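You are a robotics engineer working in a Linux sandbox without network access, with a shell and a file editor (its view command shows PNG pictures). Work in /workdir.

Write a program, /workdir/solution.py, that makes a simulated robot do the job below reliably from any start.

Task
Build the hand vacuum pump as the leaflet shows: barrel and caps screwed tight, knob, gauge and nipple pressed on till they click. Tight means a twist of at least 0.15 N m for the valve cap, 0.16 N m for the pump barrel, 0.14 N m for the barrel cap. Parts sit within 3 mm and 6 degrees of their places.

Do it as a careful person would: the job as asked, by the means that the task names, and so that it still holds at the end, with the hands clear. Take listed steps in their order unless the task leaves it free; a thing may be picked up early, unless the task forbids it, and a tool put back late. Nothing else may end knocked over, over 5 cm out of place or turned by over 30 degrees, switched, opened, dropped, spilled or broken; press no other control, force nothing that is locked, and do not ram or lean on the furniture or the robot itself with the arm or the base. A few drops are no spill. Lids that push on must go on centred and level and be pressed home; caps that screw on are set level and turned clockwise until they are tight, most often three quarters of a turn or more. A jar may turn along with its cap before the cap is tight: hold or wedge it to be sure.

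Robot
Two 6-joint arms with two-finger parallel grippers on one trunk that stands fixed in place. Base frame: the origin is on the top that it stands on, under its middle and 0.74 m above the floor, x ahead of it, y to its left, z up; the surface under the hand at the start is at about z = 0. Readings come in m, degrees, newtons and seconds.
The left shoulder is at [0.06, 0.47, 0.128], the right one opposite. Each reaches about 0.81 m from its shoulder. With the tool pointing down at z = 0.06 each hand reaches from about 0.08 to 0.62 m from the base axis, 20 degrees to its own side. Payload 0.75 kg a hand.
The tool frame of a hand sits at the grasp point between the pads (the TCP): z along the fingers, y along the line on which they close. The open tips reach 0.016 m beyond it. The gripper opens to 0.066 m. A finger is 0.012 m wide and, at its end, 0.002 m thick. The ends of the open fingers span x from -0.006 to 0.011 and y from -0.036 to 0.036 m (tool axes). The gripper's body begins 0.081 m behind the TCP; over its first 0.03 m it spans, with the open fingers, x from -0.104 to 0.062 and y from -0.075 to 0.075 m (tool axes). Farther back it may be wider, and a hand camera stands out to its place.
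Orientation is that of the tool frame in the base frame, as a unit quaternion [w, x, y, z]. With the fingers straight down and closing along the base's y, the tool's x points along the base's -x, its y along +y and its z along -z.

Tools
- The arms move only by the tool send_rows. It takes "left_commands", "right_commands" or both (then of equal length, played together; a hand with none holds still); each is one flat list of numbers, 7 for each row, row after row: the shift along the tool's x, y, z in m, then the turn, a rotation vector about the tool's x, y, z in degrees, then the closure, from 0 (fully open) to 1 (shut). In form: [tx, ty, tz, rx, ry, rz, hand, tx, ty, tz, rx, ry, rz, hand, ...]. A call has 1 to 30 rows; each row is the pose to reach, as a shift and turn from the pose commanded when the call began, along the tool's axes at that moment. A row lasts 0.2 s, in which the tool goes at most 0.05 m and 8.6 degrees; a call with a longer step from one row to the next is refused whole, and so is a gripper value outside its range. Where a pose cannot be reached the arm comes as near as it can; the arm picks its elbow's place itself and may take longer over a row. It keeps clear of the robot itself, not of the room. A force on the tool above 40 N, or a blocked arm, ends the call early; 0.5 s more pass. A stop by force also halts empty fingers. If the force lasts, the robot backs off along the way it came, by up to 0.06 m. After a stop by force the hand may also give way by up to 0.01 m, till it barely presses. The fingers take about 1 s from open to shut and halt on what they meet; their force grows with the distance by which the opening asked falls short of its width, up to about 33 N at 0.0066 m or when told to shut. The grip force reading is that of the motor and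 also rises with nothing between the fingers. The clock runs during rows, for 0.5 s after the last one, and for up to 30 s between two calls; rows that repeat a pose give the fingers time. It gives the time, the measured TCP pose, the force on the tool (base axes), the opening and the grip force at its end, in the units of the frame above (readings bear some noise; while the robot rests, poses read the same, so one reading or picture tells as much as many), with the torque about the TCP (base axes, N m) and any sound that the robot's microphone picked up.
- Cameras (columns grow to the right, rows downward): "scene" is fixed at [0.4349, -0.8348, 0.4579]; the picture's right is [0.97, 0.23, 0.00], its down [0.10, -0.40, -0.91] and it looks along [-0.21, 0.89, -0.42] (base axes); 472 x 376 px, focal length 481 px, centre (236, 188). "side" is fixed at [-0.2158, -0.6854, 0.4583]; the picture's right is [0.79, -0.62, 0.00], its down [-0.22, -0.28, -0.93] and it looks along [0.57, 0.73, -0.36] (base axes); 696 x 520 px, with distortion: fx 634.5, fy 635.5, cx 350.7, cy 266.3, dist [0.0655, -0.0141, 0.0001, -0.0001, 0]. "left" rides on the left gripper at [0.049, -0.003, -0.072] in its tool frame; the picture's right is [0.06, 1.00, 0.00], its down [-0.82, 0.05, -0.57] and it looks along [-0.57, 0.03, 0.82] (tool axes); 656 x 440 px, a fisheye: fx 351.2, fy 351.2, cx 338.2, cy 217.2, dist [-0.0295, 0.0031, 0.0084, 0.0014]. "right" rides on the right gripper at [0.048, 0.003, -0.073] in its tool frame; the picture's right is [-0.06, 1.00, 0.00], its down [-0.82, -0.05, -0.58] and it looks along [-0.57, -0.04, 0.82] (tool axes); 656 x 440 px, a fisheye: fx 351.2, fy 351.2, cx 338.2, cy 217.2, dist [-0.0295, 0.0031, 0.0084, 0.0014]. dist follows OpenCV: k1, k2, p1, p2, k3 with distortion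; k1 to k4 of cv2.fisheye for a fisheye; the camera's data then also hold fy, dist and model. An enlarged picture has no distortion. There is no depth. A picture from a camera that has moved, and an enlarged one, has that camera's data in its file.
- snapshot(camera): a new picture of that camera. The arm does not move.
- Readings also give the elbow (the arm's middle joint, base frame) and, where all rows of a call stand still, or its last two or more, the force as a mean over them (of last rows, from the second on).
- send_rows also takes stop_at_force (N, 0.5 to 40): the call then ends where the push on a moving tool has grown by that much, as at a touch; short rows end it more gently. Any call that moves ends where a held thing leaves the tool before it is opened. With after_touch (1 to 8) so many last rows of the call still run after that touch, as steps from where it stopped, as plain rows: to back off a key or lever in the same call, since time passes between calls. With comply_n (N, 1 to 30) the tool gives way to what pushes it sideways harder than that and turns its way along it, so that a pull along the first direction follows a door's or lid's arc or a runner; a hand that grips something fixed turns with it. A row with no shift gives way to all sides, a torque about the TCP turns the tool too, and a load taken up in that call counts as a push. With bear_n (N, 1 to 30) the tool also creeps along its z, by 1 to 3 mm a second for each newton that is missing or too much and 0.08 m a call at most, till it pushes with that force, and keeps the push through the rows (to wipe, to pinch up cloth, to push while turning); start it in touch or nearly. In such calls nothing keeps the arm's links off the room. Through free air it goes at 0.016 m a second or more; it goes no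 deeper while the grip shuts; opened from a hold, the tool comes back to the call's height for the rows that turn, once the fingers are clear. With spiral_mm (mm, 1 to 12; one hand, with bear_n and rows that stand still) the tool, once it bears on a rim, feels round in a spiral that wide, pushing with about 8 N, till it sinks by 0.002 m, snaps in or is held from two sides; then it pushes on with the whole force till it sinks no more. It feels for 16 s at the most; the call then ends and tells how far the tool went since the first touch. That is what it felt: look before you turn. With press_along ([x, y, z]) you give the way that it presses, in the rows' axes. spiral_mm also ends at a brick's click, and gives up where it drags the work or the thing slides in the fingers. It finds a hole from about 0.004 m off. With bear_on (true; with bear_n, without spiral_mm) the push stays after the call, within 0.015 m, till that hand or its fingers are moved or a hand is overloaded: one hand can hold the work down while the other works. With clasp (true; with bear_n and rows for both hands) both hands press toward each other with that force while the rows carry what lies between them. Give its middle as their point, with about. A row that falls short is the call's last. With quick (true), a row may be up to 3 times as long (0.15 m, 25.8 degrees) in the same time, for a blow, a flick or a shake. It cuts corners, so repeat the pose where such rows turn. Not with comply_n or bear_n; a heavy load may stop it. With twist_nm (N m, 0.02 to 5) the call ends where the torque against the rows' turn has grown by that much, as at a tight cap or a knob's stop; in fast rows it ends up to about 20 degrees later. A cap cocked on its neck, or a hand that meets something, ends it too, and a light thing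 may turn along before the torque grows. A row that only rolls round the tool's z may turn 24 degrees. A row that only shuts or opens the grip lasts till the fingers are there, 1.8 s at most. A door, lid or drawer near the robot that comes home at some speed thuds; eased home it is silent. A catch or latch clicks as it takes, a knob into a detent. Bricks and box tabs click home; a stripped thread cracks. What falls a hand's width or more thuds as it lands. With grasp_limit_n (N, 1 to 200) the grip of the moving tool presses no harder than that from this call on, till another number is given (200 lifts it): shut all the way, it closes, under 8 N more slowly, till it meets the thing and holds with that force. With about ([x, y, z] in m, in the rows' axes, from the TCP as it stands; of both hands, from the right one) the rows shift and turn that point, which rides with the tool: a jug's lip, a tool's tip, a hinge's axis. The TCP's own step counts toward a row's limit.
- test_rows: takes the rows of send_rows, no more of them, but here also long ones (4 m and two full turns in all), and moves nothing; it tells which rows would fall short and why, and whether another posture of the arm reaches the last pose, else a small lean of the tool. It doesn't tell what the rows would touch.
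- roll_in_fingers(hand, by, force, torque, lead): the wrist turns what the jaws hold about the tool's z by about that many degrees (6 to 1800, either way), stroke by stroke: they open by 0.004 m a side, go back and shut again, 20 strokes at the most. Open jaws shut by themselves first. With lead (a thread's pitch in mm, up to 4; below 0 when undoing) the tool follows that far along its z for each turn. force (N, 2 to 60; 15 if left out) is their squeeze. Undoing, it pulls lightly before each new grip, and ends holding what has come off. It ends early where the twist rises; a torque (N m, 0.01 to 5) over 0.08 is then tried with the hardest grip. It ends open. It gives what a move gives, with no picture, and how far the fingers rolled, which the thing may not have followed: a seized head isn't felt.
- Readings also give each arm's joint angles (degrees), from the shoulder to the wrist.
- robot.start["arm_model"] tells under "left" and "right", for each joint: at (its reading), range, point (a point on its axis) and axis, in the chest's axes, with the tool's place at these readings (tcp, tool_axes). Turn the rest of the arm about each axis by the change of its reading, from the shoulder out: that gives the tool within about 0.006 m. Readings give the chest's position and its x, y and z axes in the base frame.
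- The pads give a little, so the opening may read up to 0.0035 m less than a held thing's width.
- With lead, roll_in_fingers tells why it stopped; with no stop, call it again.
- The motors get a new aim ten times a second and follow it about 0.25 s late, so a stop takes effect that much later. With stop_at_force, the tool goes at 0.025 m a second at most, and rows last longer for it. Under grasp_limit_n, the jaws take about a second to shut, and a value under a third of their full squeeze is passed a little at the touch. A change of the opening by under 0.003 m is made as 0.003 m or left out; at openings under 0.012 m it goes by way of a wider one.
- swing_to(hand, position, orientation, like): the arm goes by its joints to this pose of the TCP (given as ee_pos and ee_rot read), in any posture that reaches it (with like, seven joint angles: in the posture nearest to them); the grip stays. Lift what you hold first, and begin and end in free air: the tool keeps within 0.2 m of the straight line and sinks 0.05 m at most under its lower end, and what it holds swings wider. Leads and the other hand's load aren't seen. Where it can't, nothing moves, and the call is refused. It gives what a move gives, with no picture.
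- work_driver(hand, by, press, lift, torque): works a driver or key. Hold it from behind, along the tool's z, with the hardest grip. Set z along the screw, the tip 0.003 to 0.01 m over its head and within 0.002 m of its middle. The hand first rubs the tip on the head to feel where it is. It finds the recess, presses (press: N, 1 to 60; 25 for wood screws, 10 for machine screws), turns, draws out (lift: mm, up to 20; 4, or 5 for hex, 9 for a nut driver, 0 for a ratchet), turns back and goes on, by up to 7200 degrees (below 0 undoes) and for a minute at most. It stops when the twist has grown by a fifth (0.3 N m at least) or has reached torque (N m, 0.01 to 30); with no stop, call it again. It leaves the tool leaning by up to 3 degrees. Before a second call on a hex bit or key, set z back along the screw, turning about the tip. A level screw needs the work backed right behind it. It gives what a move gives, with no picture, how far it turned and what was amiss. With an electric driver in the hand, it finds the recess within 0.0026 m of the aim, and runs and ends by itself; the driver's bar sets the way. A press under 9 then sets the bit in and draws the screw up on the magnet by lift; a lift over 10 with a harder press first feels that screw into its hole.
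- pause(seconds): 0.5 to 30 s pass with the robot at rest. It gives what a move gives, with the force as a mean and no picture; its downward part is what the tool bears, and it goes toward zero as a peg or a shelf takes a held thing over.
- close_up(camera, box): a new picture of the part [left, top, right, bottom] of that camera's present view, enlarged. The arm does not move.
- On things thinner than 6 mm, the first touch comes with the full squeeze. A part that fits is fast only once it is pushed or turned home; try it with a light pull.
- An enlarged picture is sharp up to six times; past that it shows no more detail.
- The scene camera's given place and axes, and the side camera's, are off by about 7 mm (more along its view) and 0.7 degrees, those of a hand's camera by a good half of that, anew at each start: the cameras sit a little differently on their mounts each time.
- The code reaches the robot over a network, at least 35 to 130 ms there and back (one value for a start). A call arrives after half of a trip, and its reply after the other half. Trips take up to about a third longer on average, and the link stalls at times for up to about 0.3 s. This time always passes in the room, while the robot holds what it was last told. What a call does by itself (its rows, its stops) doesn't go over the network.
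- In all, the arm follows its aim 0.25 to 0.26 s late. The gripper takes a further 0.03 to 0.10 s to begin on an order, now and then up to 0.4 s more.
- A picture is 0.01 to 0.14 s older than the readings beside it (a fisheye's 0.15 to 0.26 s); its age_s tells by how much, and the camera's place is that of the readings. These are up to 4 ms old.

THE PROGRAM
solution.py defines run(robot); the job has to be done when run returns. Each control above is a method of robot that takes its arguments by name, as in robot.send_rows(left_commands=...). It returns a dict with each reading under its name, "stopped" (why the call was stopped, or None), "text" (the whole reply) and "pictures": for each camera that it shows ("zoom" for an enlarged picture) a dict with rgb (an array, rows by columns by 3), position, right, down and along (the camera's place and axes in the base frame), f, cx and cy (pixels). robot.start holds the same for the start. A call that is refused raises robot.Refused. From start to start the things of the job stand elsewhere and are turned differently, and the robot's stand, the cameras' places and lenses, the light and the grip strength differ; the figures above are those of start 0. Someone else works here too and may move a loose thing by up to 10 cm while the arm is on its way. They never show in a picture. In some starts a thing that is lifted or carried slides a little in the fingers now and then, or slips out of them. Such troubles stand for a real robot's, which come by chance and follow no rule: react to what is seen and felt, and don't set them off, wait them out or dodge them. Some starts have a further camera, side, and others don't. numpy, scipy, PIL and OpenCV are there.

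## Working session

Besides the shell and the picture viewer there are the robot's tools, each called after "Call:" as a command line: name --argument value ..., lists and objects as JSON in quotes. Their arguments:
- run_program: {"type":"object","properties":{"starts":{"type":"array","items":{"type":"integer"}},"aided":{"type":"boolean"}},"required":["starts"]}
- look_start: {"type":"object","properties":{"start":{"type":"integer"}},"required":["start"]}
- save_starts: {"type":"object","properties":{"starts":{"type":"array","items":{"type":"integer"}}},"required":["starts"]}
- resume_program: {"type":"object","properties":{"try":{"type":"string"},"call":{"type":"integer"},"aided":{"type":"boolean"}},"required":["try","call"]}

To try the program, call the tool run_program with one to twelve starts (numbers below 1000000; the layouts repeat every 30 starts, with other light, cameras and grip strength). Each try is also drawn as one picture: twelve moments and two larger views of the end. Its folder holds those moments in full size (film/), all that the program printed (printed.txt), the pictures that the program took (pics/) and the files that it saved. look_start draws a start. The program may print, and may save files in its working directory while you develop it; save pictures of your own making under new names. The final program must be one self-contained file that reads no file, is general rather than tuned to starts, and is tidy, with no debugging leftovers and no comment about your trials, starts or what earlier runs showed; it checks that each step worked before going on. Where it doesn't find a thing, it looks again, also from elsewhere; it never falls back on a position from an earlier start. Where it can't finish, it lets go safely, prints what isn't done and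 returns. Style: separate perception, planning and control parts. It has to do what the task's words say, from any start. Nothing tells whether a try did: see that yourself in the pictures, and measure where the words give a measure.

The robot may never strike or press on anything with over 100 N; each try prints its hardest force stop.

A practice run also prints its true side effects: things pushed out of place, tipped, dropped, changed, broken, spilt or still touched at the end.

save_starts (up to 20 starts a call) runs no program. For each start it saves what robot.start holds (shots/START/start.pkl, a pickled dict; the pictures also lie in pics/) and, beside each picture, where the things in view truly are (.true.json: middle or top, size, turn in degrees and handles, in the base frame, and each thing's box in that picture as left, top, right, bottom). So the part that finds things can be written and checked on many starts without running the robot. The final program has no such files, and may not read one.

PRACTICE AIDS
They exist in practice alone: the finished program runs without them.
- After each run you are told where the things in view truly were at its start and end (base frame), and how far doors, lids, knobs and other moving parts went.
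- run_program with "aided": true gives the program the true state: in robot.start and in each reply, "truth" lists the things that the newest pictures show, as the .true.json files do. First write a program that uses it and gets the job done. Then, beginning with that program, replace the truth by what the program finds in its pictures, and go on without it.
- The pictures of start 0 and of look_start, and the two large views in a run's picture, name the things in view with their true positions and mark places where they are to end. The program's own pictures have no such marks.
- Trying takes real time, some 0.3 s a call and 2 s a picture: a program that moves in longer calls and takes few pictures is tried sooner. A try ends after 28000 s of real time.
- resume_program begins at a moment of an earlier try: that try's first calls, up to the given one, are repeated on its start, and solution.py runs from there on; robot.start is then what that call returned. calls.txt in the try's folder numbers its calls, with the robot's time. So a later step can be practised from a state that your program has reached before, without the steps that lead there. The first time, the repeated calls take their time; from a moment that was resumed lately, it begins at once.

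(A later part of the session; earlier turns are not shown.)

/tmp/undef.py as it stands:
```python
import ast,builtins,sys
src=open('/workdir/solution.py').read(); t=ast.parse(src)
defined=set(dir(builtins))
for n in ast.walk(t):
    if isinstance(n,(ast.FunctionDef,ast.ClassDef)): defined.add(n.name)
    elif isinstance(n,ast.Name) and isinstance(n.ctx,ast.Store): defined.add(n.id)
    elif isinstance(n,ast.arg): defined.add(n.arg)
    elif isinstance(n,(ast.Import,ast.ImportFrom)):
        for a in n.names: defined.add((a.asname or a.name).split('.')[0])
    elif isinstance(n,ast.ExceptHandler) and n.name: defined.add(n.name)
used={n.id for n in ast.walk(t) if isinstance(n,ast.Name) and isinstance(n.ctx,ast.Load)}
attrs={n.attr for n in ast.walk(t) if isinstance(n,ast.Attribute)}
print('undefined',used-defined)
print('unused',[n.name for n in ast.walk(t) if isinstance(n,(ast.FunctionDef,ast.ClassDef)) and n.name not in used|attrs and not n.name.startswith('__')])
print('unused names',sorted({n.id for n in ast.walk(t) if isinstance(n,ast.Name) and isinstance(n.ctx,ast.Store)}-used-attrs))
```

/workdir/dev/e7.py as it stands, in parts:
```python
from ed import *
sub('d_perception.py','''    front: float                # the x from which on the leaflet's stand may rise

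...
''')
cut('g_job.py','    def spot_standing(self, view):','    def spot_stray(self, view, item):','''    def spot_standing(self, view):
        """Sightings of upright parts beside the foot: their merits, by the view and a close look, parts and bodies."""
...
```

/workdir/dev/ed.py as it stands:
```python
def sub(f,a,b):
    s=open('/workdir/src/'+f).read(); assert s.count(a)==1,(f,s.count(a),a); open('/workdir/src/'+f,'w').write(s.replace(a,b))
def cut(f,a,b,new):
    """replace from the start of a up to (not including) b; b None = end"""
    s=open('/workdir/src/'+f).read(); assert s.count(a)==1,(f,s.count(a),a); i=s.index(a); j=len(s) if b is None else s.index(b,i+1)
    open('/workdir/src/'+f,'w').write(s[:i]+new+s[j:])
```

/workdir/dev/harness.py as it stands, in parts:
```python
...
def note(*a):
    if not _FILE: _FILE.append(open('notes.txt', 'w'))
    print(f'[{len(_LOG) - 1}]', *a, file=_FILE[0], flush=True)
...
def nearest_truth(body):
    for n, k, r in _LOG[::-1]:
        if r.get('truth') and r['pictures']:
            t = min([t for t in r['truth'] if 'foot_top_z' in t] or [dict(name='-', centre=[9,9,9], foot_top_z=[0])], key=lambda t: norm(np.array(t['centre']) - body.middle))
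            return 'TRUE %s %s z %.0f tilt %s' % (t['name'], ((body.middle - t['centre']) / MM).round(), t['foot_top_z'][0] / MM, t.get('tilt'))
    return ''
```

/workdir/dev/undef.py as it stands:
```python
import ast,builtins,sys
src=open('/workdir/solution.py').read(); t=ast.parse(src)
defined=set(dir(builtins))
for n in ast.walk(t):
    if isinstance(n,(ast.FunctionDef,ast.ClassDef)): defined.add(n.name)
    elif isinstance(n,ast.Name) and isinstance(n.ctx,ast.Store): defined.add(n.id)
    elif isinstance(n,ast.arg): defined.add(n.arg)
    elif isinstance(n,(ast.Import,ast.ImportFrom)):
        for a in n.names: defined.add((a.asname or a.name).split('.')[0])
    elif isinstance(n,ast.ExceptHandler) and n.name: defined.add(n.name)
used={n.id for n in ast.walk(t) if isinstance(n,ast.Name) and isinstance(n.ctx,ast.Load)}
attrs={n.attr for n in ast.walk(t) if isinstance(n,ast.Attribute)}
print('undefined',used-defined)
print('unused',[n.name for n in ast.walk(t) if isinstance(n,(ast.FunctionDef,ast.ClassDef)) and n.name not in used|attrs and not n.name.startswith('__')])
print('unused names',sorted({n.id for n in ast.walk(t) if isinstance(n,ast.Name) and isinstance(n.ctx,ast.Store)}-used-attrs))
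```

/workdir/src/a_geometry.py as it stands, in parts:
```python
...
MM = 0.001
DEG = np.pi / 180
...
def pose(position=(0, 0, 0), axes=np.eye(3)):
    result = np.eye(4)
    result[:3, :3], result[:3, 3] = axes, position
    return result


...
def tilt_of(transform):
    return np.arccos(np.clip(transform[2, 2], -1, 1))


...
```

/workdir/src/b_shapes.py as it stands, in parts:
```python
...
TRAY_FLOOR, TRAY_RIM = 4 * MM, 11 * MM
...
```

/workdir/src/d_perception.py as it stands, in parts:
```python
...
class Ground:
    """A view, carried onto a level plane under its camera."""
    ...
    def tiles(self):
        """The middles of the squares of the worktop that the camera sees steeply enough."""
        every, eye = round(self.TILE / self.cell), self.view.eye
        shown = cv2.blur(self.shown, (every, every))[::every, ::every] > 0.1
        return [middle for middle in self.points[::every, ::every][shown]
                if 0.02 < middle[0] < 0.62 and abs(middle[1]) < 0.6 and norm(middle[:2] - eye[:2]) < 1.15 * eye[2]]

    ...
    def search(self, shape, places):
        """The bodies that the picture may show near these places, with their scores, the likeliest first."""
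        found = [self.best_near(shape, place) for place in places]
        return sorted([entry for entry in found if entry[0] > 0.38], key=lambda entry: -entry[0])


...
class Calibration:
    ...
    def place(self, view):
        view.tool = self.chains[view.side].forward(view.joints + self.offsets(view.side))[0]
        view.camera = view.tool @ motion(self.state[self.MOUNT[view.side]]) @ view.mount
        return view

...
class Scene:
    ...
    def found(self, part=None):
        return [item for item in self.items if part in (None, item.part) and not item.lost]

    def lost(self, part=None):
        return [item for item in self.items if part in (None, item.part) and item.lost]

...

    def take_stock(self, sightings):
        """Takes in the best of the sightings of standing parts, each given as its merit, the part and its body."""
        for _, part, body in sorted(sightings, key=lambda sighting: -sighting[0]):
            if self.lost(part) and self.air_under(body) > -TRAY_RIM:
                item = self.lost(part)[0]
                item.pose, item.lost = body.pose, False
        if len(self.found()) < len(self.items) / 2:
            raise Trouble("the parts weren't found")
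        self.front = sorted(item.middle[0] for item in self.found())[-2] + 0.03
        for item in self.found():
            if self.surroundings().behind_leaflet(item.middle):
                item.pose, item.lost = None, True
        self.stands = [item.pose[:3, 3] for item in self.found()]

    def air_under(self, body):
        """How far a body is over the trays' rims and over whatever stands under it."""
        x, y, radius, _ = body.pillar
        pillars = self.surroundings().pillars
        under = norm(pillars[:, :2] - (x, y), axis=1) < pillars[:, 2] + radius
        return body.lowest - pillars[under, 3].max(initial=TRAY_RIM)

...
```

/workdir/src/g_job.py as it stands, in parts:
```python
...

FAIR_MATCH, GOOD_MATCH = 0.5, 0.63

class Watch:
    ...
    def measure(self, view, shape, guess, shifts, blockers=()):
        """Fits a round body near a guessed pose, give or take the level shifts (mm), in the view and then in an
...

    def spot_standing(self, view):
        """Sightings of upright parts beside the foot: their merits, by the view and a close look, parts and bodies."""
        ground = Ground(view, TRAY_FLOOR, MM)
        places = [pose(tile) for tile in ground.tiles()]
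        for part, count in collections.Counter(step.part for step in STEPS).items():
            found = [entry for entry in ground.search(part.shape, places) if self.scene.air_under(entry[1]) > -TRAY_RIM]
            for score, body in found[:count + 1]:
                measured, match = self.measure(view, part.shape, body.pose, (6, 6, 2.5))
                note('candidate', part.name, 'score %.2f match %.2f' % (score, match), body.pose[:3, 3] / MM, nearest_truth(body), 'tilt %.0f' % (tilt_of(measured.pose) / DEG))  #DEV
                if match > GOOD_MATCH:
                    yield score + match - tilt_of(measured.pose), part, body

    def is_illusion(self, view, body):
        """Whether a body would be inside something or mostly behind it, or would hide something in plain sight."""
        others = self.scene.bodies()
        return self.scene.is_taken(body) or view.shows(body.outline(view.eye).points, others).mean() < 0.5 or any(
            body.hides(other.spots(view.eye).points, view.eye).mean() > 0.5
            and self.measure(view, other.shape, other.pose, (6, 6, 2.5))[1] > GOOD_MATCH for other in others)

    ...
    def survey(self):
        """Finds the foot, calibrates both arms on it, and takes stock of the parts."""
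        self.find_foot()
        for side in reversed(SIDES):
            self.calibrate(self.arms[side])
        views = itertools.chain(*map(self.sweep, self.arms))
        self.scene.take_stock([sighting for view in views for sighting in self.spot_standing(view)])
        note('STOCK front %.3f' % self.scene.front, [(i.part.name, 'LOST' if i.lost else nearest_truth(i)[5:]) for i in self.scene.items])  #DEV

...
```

```bash
cd /workdir; grep "gauge" runs/036_start113/notes.txt | cut -c1-150 | head -30; grep "candidate vacuum" runs/032_start113/notes.txt | cut -c1-150;  grep "candidate vacuum" runs/035_start143/notes.txt | cut -c1-150; grep -h "candidate vacuum.*TRUE vacuum" runs/036*/notes.txt | cut -c1-100
```

```text
[64] candidate vacuum gauge score 0.39 match 0.31 [ 433.77  163.36    4.00] TRUE outlet valve [ 44.00 -36.00   2.00] z 4 tilt 0 tilt 0
[78] candidate vacuum gauge score 0.45 match 0.26 [ 192.64  239.07    4.00] TRUE valve cap [-0.00  6.00 -0.00] z 4 tilt 0 tilt 0
[79] candidate vacuum gauge score 0.39 match 0.21 [ 486.64  281.07    4.00] TRUE hose nipple [104.00 -14.00  -2.00] z 4 tilt 0 tilt 0
[133] candidate vacuum gauge score 0.41 match 0.22 [ 388.26 -225.78    4.00] TRUE piston [ -8.00   6.00 -22.00] z 4 tilt 0 tilt 0
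[150] candidate vacuum gauge score 0.60 match 0.45 [ 383.28 -325.98    4.00] TRUE pump barrel [-13.00   2.00 -30.00] z 4 tilt 0 tilt 0
[151] candidate vacuum gauge score 0.54 match 0.28 [ 423.78 -336.48    4.00] TRUE pump barrel [ 28.00  -8.00 -30.00] z 4 tilt 0 tilt 7
[168] candidate vacuum gauge score 0.59 match 0.65 [ 382.79 -332.79    4.00] TRUE pump barrel [-13.00  -5.00 -30.00] z 4 tilt 0 tilt 0
[169] candidate vacuum gauge score 0.50 match 0.50 [ 214.79 -227.79    4.00] TRUE piston spring [-5.00  4.00 -6.00] z 4 tilt 0 tilt 0
[186] candidate vacuum gauge score 0.55 match 0.48 [ 383.46 -338.35    4.00] TRUE pump barrel [-13.00 -10.00 -30.00] z 4 tilt 0 tilt 0
[187] candidate vacuum gauge score 0.53 match 0.24 [ 297.96 -329.35    4.00] TRUE barrel cap [-10.00  -1.00   5.00] z 4 tilt 0 tilt 0
[187] STOCK front 0.421 [('inlet valve', 'inlet valve [-2.00  2.00  0.00] z 4 tilt 0'), ('outlet valve', 'outlet valve [-3.00  2.00  0.00] z 4 tilt 0'
[37] candidate vacuum gauge score 0.38 match 0.31 [ 426.93 -178.10    4.00] TRUE piston [ 31.00  54.00 -22.00] z 4 tilt 0
[43] candidate vacuum gauge score 0.49 match 0.84 [ 209.53 -321.18    4.00] TRUE vacuum gauge [-10.00   7.00  -0.00] z 4 tilt 0
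[82] candidate vacuum gauge score 0.39 match 0.31 [ 435.07 -191.06    4.00] TRUE piston [ 39.00  41.00 -22.00] z 4 tilt 0
[89] candidate vacuum gauge score 0.51 match 0.84 [ 214.95 -326.48    4.00] TRUE vacuum gauge [-5.00  2.00 -0.00] z 4 tilt 0
[56] candidate vacuum gauge score 0.61 match 0.92 [ 267.00 -227.99    4.00] TRUE vacuum gauge [-3.00
[148] candidate vacuum gauge score 0.80 match 0.94 [ 267.59 -231.84    4.00] TRUE vacuum gauge [-2.0
[162] candidate vacuum gauge score 0.79 match 0.87 [ 267.47 -231.80    4.00] TRUE vacuum gauge [-3.0
[175] candidate vacuum gauge score 0.68 match 0.92 [ 267.02 -235.12    4.00] TRUE vacuum gauge [-3.0
[176] candidate vacuum gauge score 0.68 match 0.92 [ 267.02 -233.62    4.00] TRUE vacuum gauge [-3.0
[55] candidate vacuum gauge score 0.68 match 0.92 [ 267.68 -229.26    4.00] TRUE vacuum gauge [-2.00
[144] candidate vacuum gauge score 0.74 match 0.95 [ 268.20 -230.61    4.00] TRUE vacuum gauge [-2.0
[158] candidate vacuum gauge score 0.65 match 0.86 [ 267.59 -231.00    4.00] TRUE vacuum gauge [-2.0
[170] candidate vacuum gauge score 0.69 match 0.93 [ 267.27 -231.52    4.00] TRUE vacuum gauge [-3.0
[53] candidate vacuum gauge score 0.65 match 0.91 [ 270.83 -232.31    4.00] TRUE vacuum gauge [ 1.00
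[54] candidate vacuum gauge score 0.41 match 0.11 [ 275.33 -199.31    4.00] TRUE vacuum gauge [ 5.00
[135] candidate vacuum gauge score 0.81 match 0.93 [ 270.21 -231.14    4.00] TRUE vacuum gauge [ 0.0
[151] candidate vacuum gauge score 0.80 match 0.90 [ 269.32 -231.24    4.00] TRUE vacuum gauge [-1.0
[164] candidate vacuum gauge score 0.72 match 0.91 [ 269.10 -229.47    4.00] TRUE vacuum gauge [-1.0
[165] candidate vacuum gauge score 0.60 match 0.92 [ 270.60 -226.47    4.00] TRUE vacuum gauge [ 1.0
[159] candidate vacuum gauge score 0.62 match 0.86 [ 212.16 -334.44    4.00] TRUE vacuum gauge [-1.0
[175] candidate vacuum gauge score 0.73 match 0.92 [ 210.77 -334.82    4.00] TRUE vacuum gauge [-2.0
[149] candidate vacuum gauge score 0.70 match 0.84 [ 218.65 -377.94    4.00] TRUE vacuum gauge [-1.0
[166] candidate vacuum gauge score 0.55 match 0.85 [ 220.08 -377.15    4.00] TRUE vacuum gauge [ 0.0
[144] candidate vacuum gauge score 0.75 match 0.88 [ 228.09 -326.46    4.00] TRUE vacuum gauge [ 8.0
[145] candidate vacuum gauge score 0.70 match 0.88 [ 226.59 -326.46    4.00] TRUE vacuum gauge [ 7.0
[164] candidate vacuum gauge score 0.59 match 0.92 [ 227.11 -326.89    4.00] TRUE vacuum gauge [ 7.0
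[182] candidate vacuum gauge score 0.73 match 0.92 [ 226.11 -328.74    4.00] TRUE vacuum gauge [ 6.0
[183] candidate vacuum gauge score 0.67 match 0.91 [ 224.61 -327.24    4.00] TRUE vacuum gauge [ 5.0
[141] candidate vacuum gauge score 0.71 match 0.93 [ 274.48 -326.42    4.00] TRUE vacuum gauge [ 4.0
[142] candidate vacuum gauge score 0.67 match 0.93 [ 275.98 -327.92    4.00] TRUE vacuum gauge [ 6.0
[155] candidate vacuum gauge score 0.73 match 0.91 [ 275.62 -326.86    4.00] TRUE vacuum gauge [ 6.0
[171] candidate vacuum gauge score 0.80 match 0.92 [ 275.03 -328.34    4.00] TRUE vacuum gauge [ 5.0
[172] candidate vacuum gauge score 0.64 match 0.92 [ 278.03 -328.34    4.00] TRUE vacuum gauge [ 8.0
```

```bash
cd /workdir/dev; cat > e8.py <<'EOF'
from ed import *
cut('d_perception.py','    def take_stock(self, sightings):','        if len(self.found()) <','''    def lacks(self, part, body):
        """Whether such a part is missing and could stand there."""
        return bool(self.lost(part)) and self.air_under(body) > -TRAY_RIM

    def add(self, part, body):
        item = self.lost(part)[0]
        item.pose, item.lost = body.pose, False

    def take_stock(self, sightings):
        """Fills the gaps with the best of some doubtful sightings, and notes where the parts stand."""
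        for _, part, body in sorted(sightings, key=lambda sighting: -sighting[0]):
            if self.lacks(part, body):
                self.add(part, body)
''')
cut('g_job.py','    def spot_standing(self, view):','    def is_illusion(self, view, body):','''    def spot_standing(self, view):
        """Seeks all lost parts upright beside the foot, and looks closely at each likely place.  It takes in those
        that show beyond doubt, and gives the other sightings, each as its merit, the part and its body."""
        ground = Ground(view, TRAY_FLOOR, MM)
        places = [pose(tile) for tile in ground.tiles()]
        candidates = [(score, part, body) for part in dict.fromkeys(item.part for item in self.scene.lost())
                      for score, body in ground.search(part.shape, places)[:8]]
        for score, part, body in sorted(candidates, key=lambda candidate: -candidate[0]):
            if self.scene.lacks(part, body):
                measured, match = self.measure(view, part.shape, body.pose, (6, 6, 2.5))
                merit = (score + match - tilt_of(measured.pose)) / 2
                note('candidate', part.name, 'score %.2f match %.2f' % (score, match), body.pose[:3, 3] / MM, nearest_truth(body), 'tilt %.0f' % (tilt_of(measured.pose) / DEG))  #DEV
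                if merit > SURE_MATCH:
                    self.scene.add(part, body)
                elif match > GOOD_MATCH:
                    yield merit, part, body

''')
sub('g_job.py','FAIR_MATCH, GOOD_MATCH = 0.5, 0.63','FAIR_MATCH, GOOD_MATCH, SURE_MATCH = 0.5, 0.63, 0.71')
sub('g_job.py','''        views = itertools.chain(*map(self.sweep, self.arms))
        self.scene.take_stock([sighting for view in views for sighting in self.spot_standing(view)])
''','''        doubtful = []
        for view in itertools.chain(*map(self.sweep, self.arms)):
            doubtful += self.spot_standing(view)
            if not self.scene.lost():
                break
        self.scene.take_stock(doubtful)
''')
EOF
PYTHONPATH=. python3 e8.py; cd ..; python3 dev/build.py final; python3 dev/undef.py; python3 dev/build.py
```

```text
2075 lines
undefined set()
unused ['run']
unused names ['_']
2159 lines
```

Call:
run_program --starts '[144,146,149,113,154,155,156,157,158,159,160,161]' --aided true

```text
start 144: the program ran to its end; ended at 1168 s after 743 calls; force stops 0; side effects: none; picture: runs/037_start144/film.png
truly, at the start (base frame, m): pump foot middle [0.401, -0.051, 0.018], turned -88.0 degrees; air filter middle [0.22, 0.192, 0.017], turned -90.0 degrees; inlet valve middle [0.308, 0.192, 0.017], turned -90.0 degrees; outlet valve middle [0.396, 0.192, 0.017], turned -90.0 degrees; piston spring middle [0.212, -0.239, 0.025], turned -89.0 degrees; piston middle [0.388, -0.237, 0.041], turned -89.0 degrees; valve cap middle [0.225, 0.243, 0.019], turned 60.0 degrees; valve cap middle [0.308, 0.288, 0.019], turned -90.0 degrees; pump barrel middle [0.389, -0.333, 0.049], turned -89.0 degrees; barrel cap middle [0.301, -0.334, 0.014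], turned -89.0 degrees; pump knob middle [0.3, -0.238, 0.021], turned -89.0 degrees; vacuum gauge middle [0.213, -0.335, 0.019], turned -89.0 degrees; hose nipple middle [0.396, 0.288, 0.021], turned -90.0 degrees; pump valve tray middle [0.32, 0.24, 0.006], turned -90.0 degrees; hand pump leaflet middle [0.577, 0.26, 0.133], turned -90.0 degrees; pump barrel tray middle [0.313, -0.286, 0.006], turned -89.0 degrees
truly, at the end (base frame, m): pump foot middle [0.401, -0.051, 0.018], turned -88.0 degrees; air filter middle [0.42, -0.051, 0.031], turned -55.0 degrees; inlet valve middle [0.422, 0.017, 0.031], turned -124.0 degrees; outlet valve middle [0.427, -0.119, 0.031], turned -139.0 degrees; piston spring middle [0.419, -0.052, 0.055], turned -99.0 degrees; piston middle [0.419, -0.051, 0.113], turned -75.0 degrees; valve cap middle [0.421, 0.017, 0.034], turned 14.0 degrees; valve cap middle [0.426, -0.119, 0.034], turned -85.0 degrees; pump barrel middle [0.42, -0.051, 0.063], turned -86.0 degrees; barrel cap middle [0.42, -0.051, 0.106], turned -24.0 degrees; pump knob middle [0.419, -0.051, 0.153], turned -24.0 degrees; vacuum gauge middle [0.365, -0.093, 0.039], turned 70.0 degrees; hose nipple middle [0.362, -0.015, 0.042], turned -109.0 degrees; dishcloth middle [0.273, -0.62, 0.018], its own corners [[0.263, -0.533, 0.003], [0.205, -0.656, 0.001], [0.315, -0.716, 0.001], [0.358, -0.506, 0.001]], 29% lying open; pump barrel tray middle [0.313, -0.286, 0.006], turned -89.0 degrees; pump valve tray middle [0.32, 0.24, 0.006], turned -90.0 degrees

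start 146: the program ran to its end; ended at 835 s after 597 calls; force stops 0; side effects: none; picture: runs/037_start146/film.png
truly, at the start (base frame, m): pump foot middle [0.376, -0.064, 0.018], turned -104.0 degrees; air filter middle [0.22, 0.142, 0.017], turned -90.0 degrees; inlet valve middle [0.308, 0.142, 0.017], turned -90.0 degrees; outlet valve middle [0.396, 0.142, 0.017], turned -90.0 degrees; piston spring middle [0.22, -0.282, 0.025], turned -90.0 degrees; piston middle [0.396, -0.282, 0.041], turned -90.0 degrees; valve cap middle [0.123, 0.195, 0.015], turned 169.0 degrees; valve cap middle [0.308, 0.238, 0.019], turned -90.0 degrees; pump barrel middle [0.396, -0.378, 0.049], turned -90.0 degrees; barrel cap middle [0.308, -0.378, 0.014], turned -90.0 degrees; pump knob middle [0.308, -0.282, 0.021], turned -90.0 degrees; vacuum gauge middle [0.22, -0.378, 0.019], turned -90.0 degrees; hose nipple middle [0.396, 0.238, 0.021], turned -90.0 degrees; pump valve tray middle [0.32, 0.19, 0.006], turned -90.0 degrees; hand pump leaflet middle [0.577, 0.21, 0.133], turned -90.0 degrees; pump barrel tray middle [0.32, -0.33, 0.006], turned -90.0 degrees
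truly, at the end (base frame, m): pump foot middle [0.376, -0.064, 0.018], turned -104.0 degrees; air filter middle [0.394, -0.069, 0.031], turned -55.0 degrees; inlet valve middle [0.414, -0.004, 0.031], turned -140.0 degrees; outlet valve middle [0.381, -0.135, 0.031], turned -61.0 degrees; piston spring middle [0.394, -0.069, 0.055], turned -108.0 degrees; piston middle [0.396, -0.282, 0.041], turned -90.0 degrees; valve cap middle [0.382, -0.135, 0.034], turned 156.0 degrees; valve cap middle [0.414, -0.003, 0.034], turned -115.0 degrees; pump barrel middle [0.335, -0.279, 0.027], turned -138.0 degrees; barrel cap middle [0.308, -0.378, 0.014], turned -90.0 degrees; pump knob middle [0.246, -0.258, 0.021], turned -98.0 degrees; vacuum gauge middle [0.22, -0.378, 0.019], turned -90.0 degrees; hose nipple middle [0.396, 0.238, 0.021], turned -90.0 degrees; pump barrel tray middle [0.32, -0.33, 0.006], turned -90.0 degrees; dishcloth middle [0.272, -0.671, 0.018], its own corners [[0.263, -0.583, 0.003], [0.205, -0.706, 0.001], [0.315, -0.766, 0.001], [0.358, -0.557, 0.001]], 29% lying open; pump valve tray middle [0.32, 0.19, 0.006], turned -90.0 degrees
Stopped, since no arm can stand the pump barrel up.  Not done: pump barrel, piston, barrel cap, pump knob, hose nipple, vacuum gauge.

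start 149: the program ran to its end; ended at 1128 s after 734 calls; force stops 0; side effects: none; picture: runs/037_start149/film.png
truly, at the start (base frame, m): pump foot middle [0.323, -0.003, 0.018], turned 111.0 degrees; air filter middle [0.203, 0.204, 0.017], turned -93.0 degrees; inlet valve middle [0.291, 0.198, 0.017], turned -93.0 degrees; outlet valve middle [0.379, 0.193, 0.017], turned -93.0 degrees; piston spring middle [0.22, -0.232, 0.025], turned -90.0 degrees; piston middle [0.396, -0.232, 0.041], turned -90.0 degrees; valve cap middle [0.184, 0.266, 0.019], turned -7.0 degrees; valve cap middle [0.297, 0.294, 0.019], turned -93.0 degrees; pump barrel middle [0.396, -0.328, 0.049], turned -90.0 degrees; barrel cap middle [0.308, -0.328, 0.014], turned -90.0 degrees; pump knob middle [0.308, -0.232, 0.021], turned -90.0 degrees; vacuum gauge middle [0.22, -0.328, 0.019], turned -90.0 degrees; hose nipple middle [0.385, 0.289, 0.021], turned -93.0 degrees; pump barrel tray middle [0.32, -0.28, 0.006], turned -90.0 degrees; pump valve tray middle [0.306, 0.246, 0.006], turned -93.0 degrees; hand pump leaflet middle [0.581, 0.247, 0.133], turned -91.0 degrees
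truly, at the end (base frame, m): pump foot middle [0.322, -0.003, 0.018], turned 111.0 degrees; air filter middle [0.304, -0.01, 0.031], turned -56.0 degrees; inlet valve middle [0.326, -0.075, 0.031], turned -54.0 degrees; outlet valve middle [0.277, 0.052, 0.031], turned -115.0 degrees; piston spring middle [0.304, -0.011, 0.055], turned -102.0 degrees; piston middle [0.305, -0.01, 0.113], turned -76.0 degrees; valve cap middle [0.276, 0.052, 0.034], turned -54.0 degrees; valve cap middle [0.326, -0.075, 0.034], turned 26.0 degrees; pump barrel middle [0.305, -0.01, 0.063], turned -51.0 degrees; barrel cap middle [0.305, -0.01, 0.106], turned -85.0 degrees; pump knob middle [0.305, -0.01, 0.153], turned -78.0 degrees; vacuum gauge middle [0.342, 0.048, 0.039], turned -49.0 degrees; hose nipple middle [0.371, -0.025, 0.042], turned -148.0 degrees; dishcloth middle [0.273, -0.62, 0.018], its own corners [[0.263, -0.533, 0.003], [0.205, -0.656, 0.001], [0.315, -0.716, 0.001], [0.358, -0.506, 0.001]], 29% lying open; pump barrel tray middle [0.32, -0.28, 0.006], turned -90.0 degrees; pump valve tray middle [0.306, 0.246, 0.006], turned -93.0 degrees

start 113: the program ran to its end; ended at 1080 s after 737 calls; force stops 1, the hardest at 40 N; side effects: none; picture: runs/037_start113/film.png
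truly, at the start (base frame, m): pump foot middle [0.311, -0.022, 0.018], turned -32.0 degrees; air filter middle [0.214, 0.187, 0.017], turned -86.0 degrees; inlet valve middle [0.302, 0.193, 0.017], turned -86.0 degrees; outlet valve middle [0.39, 0.199, 0.017], turned -86.0 degrees; piston spring middle [0.22, -0.232, 0.025], turned -90.0 degrees; piston middle [0.396, -0.232, 0.041], turned -90.0 degrees; valve cap middle [0.193, 0.233, 0.019], turned 110.0 degrees; valve cap middle [0.295, 0.289, 0.019], turned -86.0 degrees; pump barrel middle [0.396, -0.328, 0.049], turned -90.0 degrees; barrel cap middle [0.308, -0.328, 0.014], turned -90.0 degrees; pump knob middle [0.308, -0.232, 0.021], turned -90.0 degrees; vacuum gauge middle [0.22, -0.328, 0.019], turned -90.0 degrees; hose nipple middle [0.383, 0.295, 0.021], turned -86.0 degrees; pump valve tray middle [0.311, 0.242, 0.006], turned -86.0 degrees; pump barrel tray middle [0.32, -0.28, 0.006], turned -90.0 degrees; hand pump leaflet middle [0.577, 0.26, 0.133], turned -90.0 degrees
truly, at the end (base frame, m): pump foot middle [0.31, -0.021, 0.018], turned -32.0 degrees; air filter middle [0.321, -0.006, 0.031], turned -106.0 degrees; inlet valve middle [0.264, 0.033, 0.031], turned -157.0 degrees; outlet valve middle [0.381, -0.038, 0.031], turned 131.0 degrees; piston spring middle [0.321, -0.006, 0.055], turned -106.0 degrees; piston middle [0.32, -0.005, 0.113], turned -65.0 degrees; valve cap middle [0.265, 0.034, 0.034], turned -45.0 degrees; valve cap middle [0.38, -0.037, 0.034], turned 178.0 degrees; pump barrel middle [0.32, -0.005, 0.063], turned -44.0 degrees; barrel cap middle [0.32, -0.005, 0.106], turned -83.0 degrees; pump knob middle [0.32, -0.005, 0.153], turned -74.0 degrees; vacuum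 gauge middle [0.325, -0.074, 0.039], turned 123.0 degrees; hose nipple middle [0.259, -0.033, 0.042], turned -167.0 degrees; dishcloth middle [0.273, -0.62, 0.018], its own corners [[0.263, -0.533, 0.003], [0.205, -0.656, 0.001], [0.315, -0.716, 0.001], [0.358, -0.506, 0.001]], 29% lying open; pump barrel tray middle [0.32, -0.28, 0.006], turned -90.0 degrees; pump valve tray middle [0.311, 0.242, 0.006], turned -86.0 degrees

start 154: the program ran to its end; ended at 1023 s after 698 calls; force stops 0; side effects: none; picture: runs/037_start154/film.png
truly, at the start (base frame, m): pump foot middle [0.346, -0.075, 0.018], turned 177.0 degrees; air filter middle [0.22, 0.192, 0.017], turned -90.0 degrees; inlet valve middle [0.308, 0.192, 0.017], turned -90.0 degrees; outlet valve middle [0.396, 0.192, 0.017], turned -90.0 degrees; piston spring middle [0.22, -0.232, 0.025], turned -90.0 degrees; piston middle [0.396, -0.232, 0.041], turned -90.0 degrees; valve cap middle [0.128, 0.239, 0.015], turned 29.0 degrees; valve cap middle [0.308, 0.288, 0.019], turned -90.0 degrees; pump barrel middle [0.396, -0.328, 0.049], turned -90.0 degrees; barrel cap middle [0.308, -0.328, 0.014], turned -90.0 degrees; pump knob middle [0.308, -0.232, 0.021], turned -90.0 degrees; vacuum gauge middle [0.22, -0.328, 0.019], turned -90.0 degrees; hose nipple middle [0.396, 0.288, 0.021], turned -90.0 degrees; pump valve tray middle [0.32, 0.24, 0.006], turned -90.0 degrees; hand pump leaflet middle [0.577, 0.26, 0.133], turned -90.0 degrees; pump barrel tray middle [0.32, -0.28, 0.006], turned -90.0 degrees
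truly, at the end (base frame, m): pump foot middle [0.346, -0.075, 0.018], turned 176.0 degrees; air filter middle [0.345, -0.094, 0.031], turned -72.0 degrees; inlet valve middle [0.413, -0.103, 0.031], turned -61.0 degrees; outlet valve middle [0.276, -0.094, 0.031], turned -81.0 degrees; piston spring middle [0.345, -0.095, 0.055], turned -54.0 degrees; piston middle [0.345, -0.095, 0.113], turned -73.0 degrees; valve cap middle [0.277, -0.094, 0.034], turned 115.0 degrees; valve cap middle [0.412, -0.103, 0.034], turned -85.0 degrees; pump barrel middle [0.345, -0.094, 0.063], turned -35.0 degrees; barrel cap middle [0.345, -0.094, 0.106], turned -98.0 degrees; pump knob middle [0.344, -0.095, 0.153], turned -81.0 degrees; vacuum gauge middle [0.308, -0.036, 0.039], turned -12.0 degrees; hose nipple middle [0.386, -0.041, 0.042], turned 51.0 degrees; dishcloth middle [0.272, -0.621, 0.018], its own corners [[0.263, -0.533, 0.003], [0.205, -0.656, 0.001], [0.315, -0.716, 0.001], [0.358, -0.507, 0.001]], 29% lying open; pump barrel tray middle [0.32, -0.28, 0.006], turned -90.0 degrees; pump valve tray middle [0.32, 0.24, 0.006], turned -90.0 degrees

start 155: the program ran to its end; ended at 1007 s after 697 calls; force stops 0; side effects: none; picture: runs/037_start155/film.png
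truly, at the start (base frame, m): pump foot middle [0.329, 0.06, 0.018], turned 146.0 degrees; air filter middle [0.27, 0.292, 0.017], turned -90.0 degrees; inlet valve middle [0.358, 0.292, 0.017], turned -90.0 degrees; outlet valve middle [0.446, 0.292, 0.017], turned -90.0 degrees; piston spring middle [0.27, -0.132, 0.025], turned -90.0 degrees; piston middle [0.446, -0.132, 0.041], turned -90.0 degrees; valve cap middle [0.309, 0.387, 0.019], turned 168.0 degrees; valve cap middle [0.358, 0.388, 0.019], turned -90.0 degrees; pump barrel middle [0.446, -0.228, 0.049], turned -90.0 degrees; barrel cap middle [0.358, -0.228, 0.014], turned -90.0 degrees; pump knob middle [0.358, -0.132, 0.021], turned -90.0 degrees; vacuum gauge middle [0.27, -0.228, 0.019], turned -90.0 degrees; hose nipple middle [0.446, 0.388, 0.021], turned -90.0 degrees; pump barrel tray middle [0.37, -0.18, 0.006], turned -90.0 degrees; pump valve tray middle [0.37, 0.34, 0.006], turned -90.0 degrees; hand pump leaflet middle [0.627, 0.36, 0.133], turned -90.0 degrees
truly, at the end (base frame, m): pump foot middle [0.328, 0.06, 0.018], turned 146.0 degrees; air filter middle [0.318, 0.044, 0.031], turned -85.0 degrees; inlet valve middle [0.372, 0.002, 0.031], turned -45.0 degrees; outlet valve middle [0.259, 0.079, 0.031], turned -88.0 degrees; piston spring middle [0.318, 0.043, 0.055], turned -84.0 degrees; piston middle [0.317, 0.044, 0.113], turned -48.0 degrees; valve cap middle [0.372, 0.003, 0.034], turned 42.0 degrees; valve cap middle [0.259, 0.079, 0.034], turned -126.0 degrees; pump barrel middle [0.318, 0.044, 0.063], turned -51.0 degrees; barrel cap middle [0.318, 0.044, 0.106], turned -76.0 degrees; pump knob middle [0.317, 0.043, 0.153], turned -66.0 degrees; vacuum gauge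 middle [0.316, 0.113, 0.039], turned -112.0 degrees; hose nipple middle [0.381, 0.069, 0.042], turned 11.0 degrees; dishcloth middle [0.323, -0.52, 0.018], its own corners [[0.313, -0.433, 0.003], [0.255, -0.556, 0.001], [0.365, -0.616, 0.001], [0.408, -0.406, 0.001]], 29% lying open; pump valve tray middle [0.37, 0.34, 0.006], turned -90.0 degrees; pump barrel tray middle [0.37, -0.18, 0.006], turned -90.0 degrees

start 156: the program ran to its end; ended at 1054 s after 701 calls; force stops 0; side effects: none; picture: runs/037_start156/film.png
truly, at the start (base frame, m): pump foot middle [0.268, -0.007, 0.018], turned 168.0 degrees; air filter middle [0.207, 0.172, 0.017], turned -85.0 degrees; inlet valve middle [0.295, 0.18, 0.017], turned -85.0 degrees; outlet valve middle [0.383, 0.187, 0.017], turned -85.0 degrees; piston spring middle [0.215, -0.237, 0.025], turned -89.0 degrees; piston middle [0.391, -0.234, 0.041], turned -89.0 degrees; valve cap middle [0.24, 0.388, 0.015], turned -89.0 degrees; valve cap middle [0.287, 0.275, 0.019], turned -85.0 degrees; pump barrel middle [0.392, -0.33, 0.049], turned -89.0 degrees; barrel cap middle [0.304, -0.332, 0.014], turned -89.0 degrees; pump knob middle [0.303, -0.236, 0.021], turned -89.0 degrees; vacuum gauge middle [0.216, -0.333, 0.019], turned -89.0 degrees; hose nipple middle [0.375, 0.282, 0.021], turned -85.0 degrees; pump barrel tray middle [0.315, -0.283, 0.006], turned -89.0 degrees; hand pump leaflet middle [0.582, 0.233, 0.133], turned -91.0 degrees; pump valve tray middle [0.303, 0.228, 0.006], turned -85.0 degrees
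truly, at the end (base frame, m): pump foot middle [0.268, -0.007, 0.018], turned 168.0 degrees; air filter middle [0.264, -0.025, 0.031], turned -29.0 degrees; inlet valve middle [0.33, -0.044, 0.031], turned -127.0 degrees; outlet valve middle [0.196, -0.014, 0.031], turned -68.0 degrees; piston spring middle [0.264, -0.025, 0.055], turned -53.0 degrees; piston middle [0.264, -0.025, 0.113], turned -73.0 degrees; valve cap middle [0.197, -0.015, 0.034], turned -92.0 degrees; valve cap middle [0.329, -0.044, 0.034], turned -171.0 degrees; pump barrel middle [0.264, -0.025, 0.063], turned -41.0 degrees; barrel cap middle [0.264, -0.025, 0.106], turned -85.0 degrees; pump knob middle [0.264, -0.025, 0.153], turned -77.0 degrees; vacuum gauge middle [0.237, 0.038, 0.039], turned 22.0 degrees; hose nipple middle [0.313, 0.021, 0.042], turned -95.0 degrees; dishcloth middle [0.273, -0.62, 0.018], its own corners [[0.263, -0.533, 0.003], [0.205, -0.656, 0.001], [0.315, -0.716, 0.001], [0.358, -0.506, 0.001]], 29% lying open; pump barrel tray middle [0.315, -0.283, 0.006], turned -89.0 degrees; pump valve tray middle [0.303, 0.228, 0.006], turned -85.0 degrees

start 157: the program ran to its end; ended at 1154 s after 770 calls; force stops 0; side effects: none; picture: runs/037_start157/film.png
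truly, at the start (base frame, m): pump foot middle [0.375, -0.079, 0.018], turned -96.0 degrees; air filter middle [0.27, 0.142, 0.017], turned -90.0 degrees; inlet valve middle [0.358, 0.142, 0.017], turned -90.0 degrees; outlet valve middle [0.446, 0.142, 0.017], turned -90.0 degrees; piston spring middle [0.27, -0.282, 0.025], turned -90.0 degrees; piston middle [0.446, -0.282, 0.041], turned -90.0 degrees; valve cap middle [0.241, 0.265, 0.019], turned -83.0 degrees; valve cap middle [0.358, 0.238, 0.019], turned -90.0 degrees; pump barrel middle [0.446, -0.378, 0.049], turned -90.0 degrees; barrel cap middle [0.358, -0.378, 0.014], turned -90.0 degrees; pump knob middle [0.358, -0.282, 0.021], turned -90.0 degrees; vacuum gauge middle [0.27, -0.378, 0.019], turned -90.0 degrees; hose nipple middle [0.446, 0.238, 0.021], turned -90.0 degrees; pump barrel tray middle [0.37, -0.33, 0.006], turned -90.0 degrees; pump valve tray middle [0.37, 0.19, 0.006], turned -90.0 degrees; hand pump leaflet middle [0.627, 0.21, 0.133], turned -90.0 degrees
truly, at the end (base frame, m): pump foot middle [0.375, -0.079, 0.018], turned -96.0 degrees; air filter middle [0.394, -0.081, 0.031], turned -62.0 degrees; inlet valve middle [0.405, -0.014, 0.031], turned -137.0 degrees; outlet valve middle [0.391, -0.149, 0.031], turned 138.0 degrees; piston spring middle [0.394, -0.082, 0.055], turned -93.0 degrees; piston middle [0.394, -0.081, 0.113], turned -68.0 degrees; valve cap middle [0.391, -0.149, 0.034], turned -75.0 degrees; valve cap middle [0.405, -0.014, 0.034], turned -174.0 degrees; pump barrel middle [0.394, -0.081, 0.063], turned -35.0 degrees; barrel cap middle [0.394, -0.081, 0.106], turned -112.0 degrees; pump knob middle [0.394, -0.081, 0.153], turned -83.0 degrees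; vacuum gauge middle [0.334, -0.115, 0.039], turned 79.0 degrees; hose nipple middle [0.343, -0.037, 0.042], turned 171.0 degrees; pump barrel tray middle [0.37, -0.33, 0.006], turned -90.0 degrees; dishcloth middle [0.322, -0.671, 0.018], its own corners [[0.313, -0.583, 0.003], [0.255, -0.706, 0.001], [0.365, -0.766, 0.001], [0.408, -0.557, 0.001]], 29% lying open; pump valve tray middle [0.37, 0.19, 0.006], turned -90.0 degrees

start 158: the program ran to its end; ended at 1053 s after 696 calls; force stops 0; side effects: none; picture: runs/037_start158/film.png
truly, at the start (base frame, m): pump foot middle [0.287, 0.009, 0.018], turned -159.0 degrees; air filter middle [0.22, 0.192, 0.017], turned -90.0 degrees; inlet valve middle [0.308, 0.192, 0.017], turned -90.0 degrees; outlet valve middle [0.396, 0.192, 0.017], turned -90.0 degrees; piston spring middle [0.22, -0.232, 0.025], turned -90.0 degrees; piston middle [0.396, -0.232, 0.041], turned -90.0 degrees; valve cap middle [0.212, 0.262, 0.019], turned 93.0 degrees; valve cap middle [0.308, 0.288, 0.019], turned -90.0 degrees; pump barrel middle [0.396, -0.328, 0.049], turned -90.0 degrees; barrel cap middle [0.308, -0.328, 0.014], turned -90.0 degrees; pump knob middle [0.308, -0.232, 0.021], turned -90.0 degrees; vacuum gauge middle [0.22, -0.328, 0.019], turned -90.0 degrees; hose nipple middle [0.396, 0.288, 0.021], turned -90.0 degrees; pump valve tray middle [0.32, 0.24, 0.006], turned -90.0 degrees; hand pump leaflet middle [0.577, 0.26, 0.133], turned -90.0 degrees; pump barrel tray middle [0.32, -0.28, 0.006], turned -90.0 degrees
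truly, at the end (base frame, m): pump foot middle [0.287, 0.009, 0.018], turned -159.0 degrees; air filter middle [0.293, -0.009, 0.031], turned -83.0 degrees; inlet valve middle [0.358, 0.011, 0.031], turned 171.0 degrees; outlet valve middle [0.231, -0.037, 0.031], turned -32.0 degrees; piston spring middle [0.293, -0.009, 0.055], turned -33.0 degrees; piston middle [0.293, -0.01, 0.113], turned -65.0 degrees; valve cap middle [0.358, 0.011, 0.034], turned -41.0 degrees; valve cap middle [0.231, -0.037, 0.034], turned -50.0 degrees; pump barrel middle [0.293, -0.009, 0.063], turned -58.0 degrees; barrel cap middle [0.293, -0.009, 0.106], turned -73.0 degrees; pump knob middle [0.293, -0.01, 0.153], turned -70.0 degrees; vacuum gauge middle [0.236, 0.029, 0.039], turned 19.0 degrees; hose nipple middle [0.309, 0.057, 0.042], turned 22.0 degrees; dishcloth middle [0.273, -0.62, 0.018], its own corners [[0.263, -0.533, 0.003], [0.205, -0.656, 0.001], [0.315, -0.716, 0.001], [0.358, -0.506, 0.001]], 29% lying open; pump barrel tray middle [0.32, -0.28, 0.006], turned -90.0 degrees; pump valve tray middle [0.32, 0.24, 0.006], turned -90.0 degrees

start 159: the program ran to its end; ended at 1071 s after 714 calls; force stops 0; side effects: none; picture: runs/037_start159/film.png
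truly, at the start (base frame, m): pump foot middle [0.326, -0.082, 0.018], turned 4.0 degrees; air filter middle [0.188, 0.199, 0.017], turned -102.0 degrees; inlet valve middle [0.274, 0.181, 0.017], turned -102.0 degrees; outlet valve middle [0.36, 0.163, 0.017], turned -102.0 degrees; piston spring middle [0.22, -0.232, 0.025], turned -90.0 degrees; piston middle [0.396, -0.232, 0.041], turned -90.0 degrees; valve cap middle [0.191, 0.246, 0.019], turned 58.0 degrees; valve cap middle [0.294, 0.275, 0.019], turned -102.0 degrees; pump barrel middle [0.396, -0.328, 0.049], turned -90.0 degrees; barrel cap middle [0.308, -0.328, 0.014], turned -90.0 degrees; pump knob middle [0.308, -0.232, 0.021], turned -90.0 degrees; vacuum gauge middle [0.22, -0.328, 0.019], turned -90.0 degrees; hose nipple middle [0.38, 0.257, 0.021], turned -102.0 degrees; pump valve tray middle [0.296, 0.225, 0.006], turned -102.0 degrees; pump barrel tray middle [0.32, -0.28, 0.006], turned -90.0 degrees; hand pump leaflet middle [0.583, 0.271, 0.133], turned -91.0 degrees
truly, at the end (base frame, m): pump foot middle [0.326, -0.082, 0.018], turned 4.0 degrees; air filter middle [0.325, -0.063, 0.031], turned -100.0 degrees; inlet valve middle [0.257, -0.065, 0.031], turned -59.0 degrees; outlet valve middle [0.392, -0.055, 0.031], turned -123.0 degrees; piston spring middle [0.325, -0.064, 0.055], turned -89.0 degrees; piston middle [0.325, -0.063, 0.113], turned -79.0 degrees; valve cap middle [0.257, -0.064, 0.034], turned 148.0 degrees; valve cap middle [0.392, -0.054, 0.034], turned -123.0 degrees; pump barrel middle [0.325, -0.063, 0.063], turned -50.0 degrees; barrel cap middle [0.325, -0.063, 0.106], turned -110.0 degrees; pump knob middle [0.325, -0.063, 0.153], turned -76.0 degrees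; vacuum gauge middle [0.369, -0.116, 0.039], turned 168.0 degrees; hose nipple middle [0.291, -0.122, 0.042], turned -75.0 degrees; dishcloth middle [0.273, -0.62, 0.018], its own corners [[0.263, -0.533, 0.003], [0.205, -0.656, 0.001], [0.315, -0.716, 0.001], [0.358, -0.506, 0.001]], 29% lying open; pump barrel tray middle [0.32, -0.28, 0.006], turned -90.0 degrees; pump valve tray middle [0.296, 0.225, 0.006], turned -102.0 degrees

start 160: the program ran to its end; ended at 1104 s after 719 calls; force stops 0; side effects: none; picture: runs/037_start160/film.png
truly, at the start (base frame, m): pump foot middle [0.344, -0.006, 0.018], turned -7.0 degrees; air filter middle [0.267, 0.214, 0.017], turned -91.0 degrees; inlet valve middle [0.355, 0.213, 0.017], turned -91.0 degrees; outlet valve middle [0.443, 0.212, 0.017], turned -91.0 degrees; piston spring middle [0.27, -0.182, 0.025], turned -90.0 degrees; piston middle [0.446, -0.182, 0.041], turned -90.0 degrees; valve cap middle [0.326, 0.462, 0.015], turned -173.0 degrees; valve cap middle [0.356, 0.309, 0.019], turned -91.0 degrees; pump barrel middle [0.446, -0.278, 0.049], turned -90.0 degrees; barrel cap middle [0.358, -0.278, 0.014], turned -90.0 degrees; pump knob middle [0.358, -0.182, 0.021], turned -90.0 degrees; vacuum gauge middle [0.27, -0.278, 0.019], turned -90.0 degrees; hose nipple middle [0.444, 0.308, 0.021], turned -91.0 degrees; pump valve tray middle [0.368, 0.261, 0.006], turned -91.0 degrees; hand pump leaflet middle [0.627, 0.31, 0.133], turned -90.0 degrees; pump barrel tray middle [0.37, -0.23, 0.006], turned -90.0 degrees
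truly, at the end (base frame, m): pump foot middle [0.344, -0.006, 0.018], turned -7.0 degrees; air filter middle [0.346, 0.013, 0.031], turned -97.0 degrees; inlet valve middle [0.279, 0.025, 0.031], turned -74.0 degrees; outlet valve middle [0.415, 0.008, 0.031], turned -129.0 degrees; piston spring middle [0.346, 0.012, 0.055], turned -25.0 degrees; piston middle [0.346, 0.014, 0.113], turned -68.0 degrees; valve cap middle [0.414, 0.009, 0.034], turned 102.0 degrees; valve cap middle [0.279, 0.026, 0.034], turned -111.0 degrees; pump barrel middle [0.346, 0.013, 0.063], turned -76.0 degrees; barrel cap middle [0.346, 0.013, 0.106], turned -131.0 degrees; pump knob middle [0.346, 0.014, 0.153], turned -75.0 degrees; vacuum gauge middle [0.379, -0.047, 0.039], turned 150.0 degrees; hose nipple middle [0.302, -0.038, 0.042], turned -72.0 degrees; dishcloth middle [0.322, -0.571, 0.018], its own corners [[0.313, -0.483, 0.003], [0.255, -0.606, 0.001], [0.365, -0.666, 0.001], [0.408, -0.457, 0.001]], 29% lying open; pump valve tray middle [0.368, 0.261, 0.006], turned -91.0 degrees; pump barrel tray middle [0.37, -0.23, 0.006], turned -90.0 degrees

start 161: the program ran to its end; ended at 1085 s after 694 calls; force stops 0; side effects: none; picture: runs/037_start161/film.png
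truly, at the start (base frame, m): pump foot middle [0.351, 0.094, 0.018], turned -60.0 degrees; air filter middle [0.27, 0.292, 0.017], turned -90.0 degrees; inlet valve middle [0.358, 0.292, 0.017], turned -90.0 degrees; outlet valve middle [0.446, 0.292, 0.017], turned -90.0 degrees; piston spring middle [0.27, -0.132, 0.025], turned -90.0 degrees; piston middle [0.446, -0.132, 0.041], turned -90.0 degrees; valve cap middle [0.294, 0.418, 0.019], turned 45.0 degrees; valve cap middle [0.358, 0.388, 0.019], turned -90.0 degrees; pump barrel middle [0.446, -0.228, 0.049], turned -90.0 degrees; barrel cap middle [0.358, -0.228, 0.014], turned -90.0 degrees; pump knob middle [0.358, -0.132, 0.021], turned -90.0 degrees; vacuum gauge middle [0.27, -0.228, 0.019], turned -90.0 degrees; hose nipple middle [0.446, 0.388, 0.021], turned -90.0 degrees; pump barrel tray middle [0.37, -0.18, 0.006], turned -90.0 degrees; pump valve tray middle [0.37, 0.34, 0.006], turned -90.0 degrees; hand pump leaflet middle [0.627, 0.36, 0.133], turned -90.0 degrees
truly, at the end (base frame, m): pump foot middle [0.351, 0.094, 0.018], turned -60.0 degrees; air filter middle [0.367, 0.103, 0.031], turned -161.0 degrees; inlet valve middle [0.337, 0.164, 0.031], turned -136.0 degrees; outlet valve middle [0.405, 0.046, 0.031], turned 143.0 degrees; piston spring middle [0.367, 0.103, 0.055], turned -130.0 degrees; piston middle [0.368, 0.104, 0.113], turned 43.0 degrees; valve cap middle [0.405, 0.046, 0.034], turned -97.0 degrees; valve cap middle [0.337, 0.164, 0.034], turned 175.0 degrees; pump barrel middle [0.368, 0.103, 0.063], turned -50.0 degrees; barrel cap middle [0.368, 0.103, 0.106], turned 88.0 degrees; pump knob middle [0.368, 0.104, 0.153], turned -157.0 degrees; vacuum gauge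 middle [0.339, 0.041, 0.039], turned -38.0 degrees; hose nipple middle [0.3, 0.108, 0.042], turned -135.0 degrees; dishcloth middle [0.322, -0.521, 0.018], its own corners [[0.313, -0.433, 0.003], [0.255, -0.556, 0.001], [0.365, -0.616, 0.001], [0.408, -0.407, 0.001]], 29% lying open; pump valve tray middle [0.37, 0.34, 0.006], turned -90.0 degrees; pump barrel tray middle [0.37, -0.18, 0.006], turned -90.0 degrees
```

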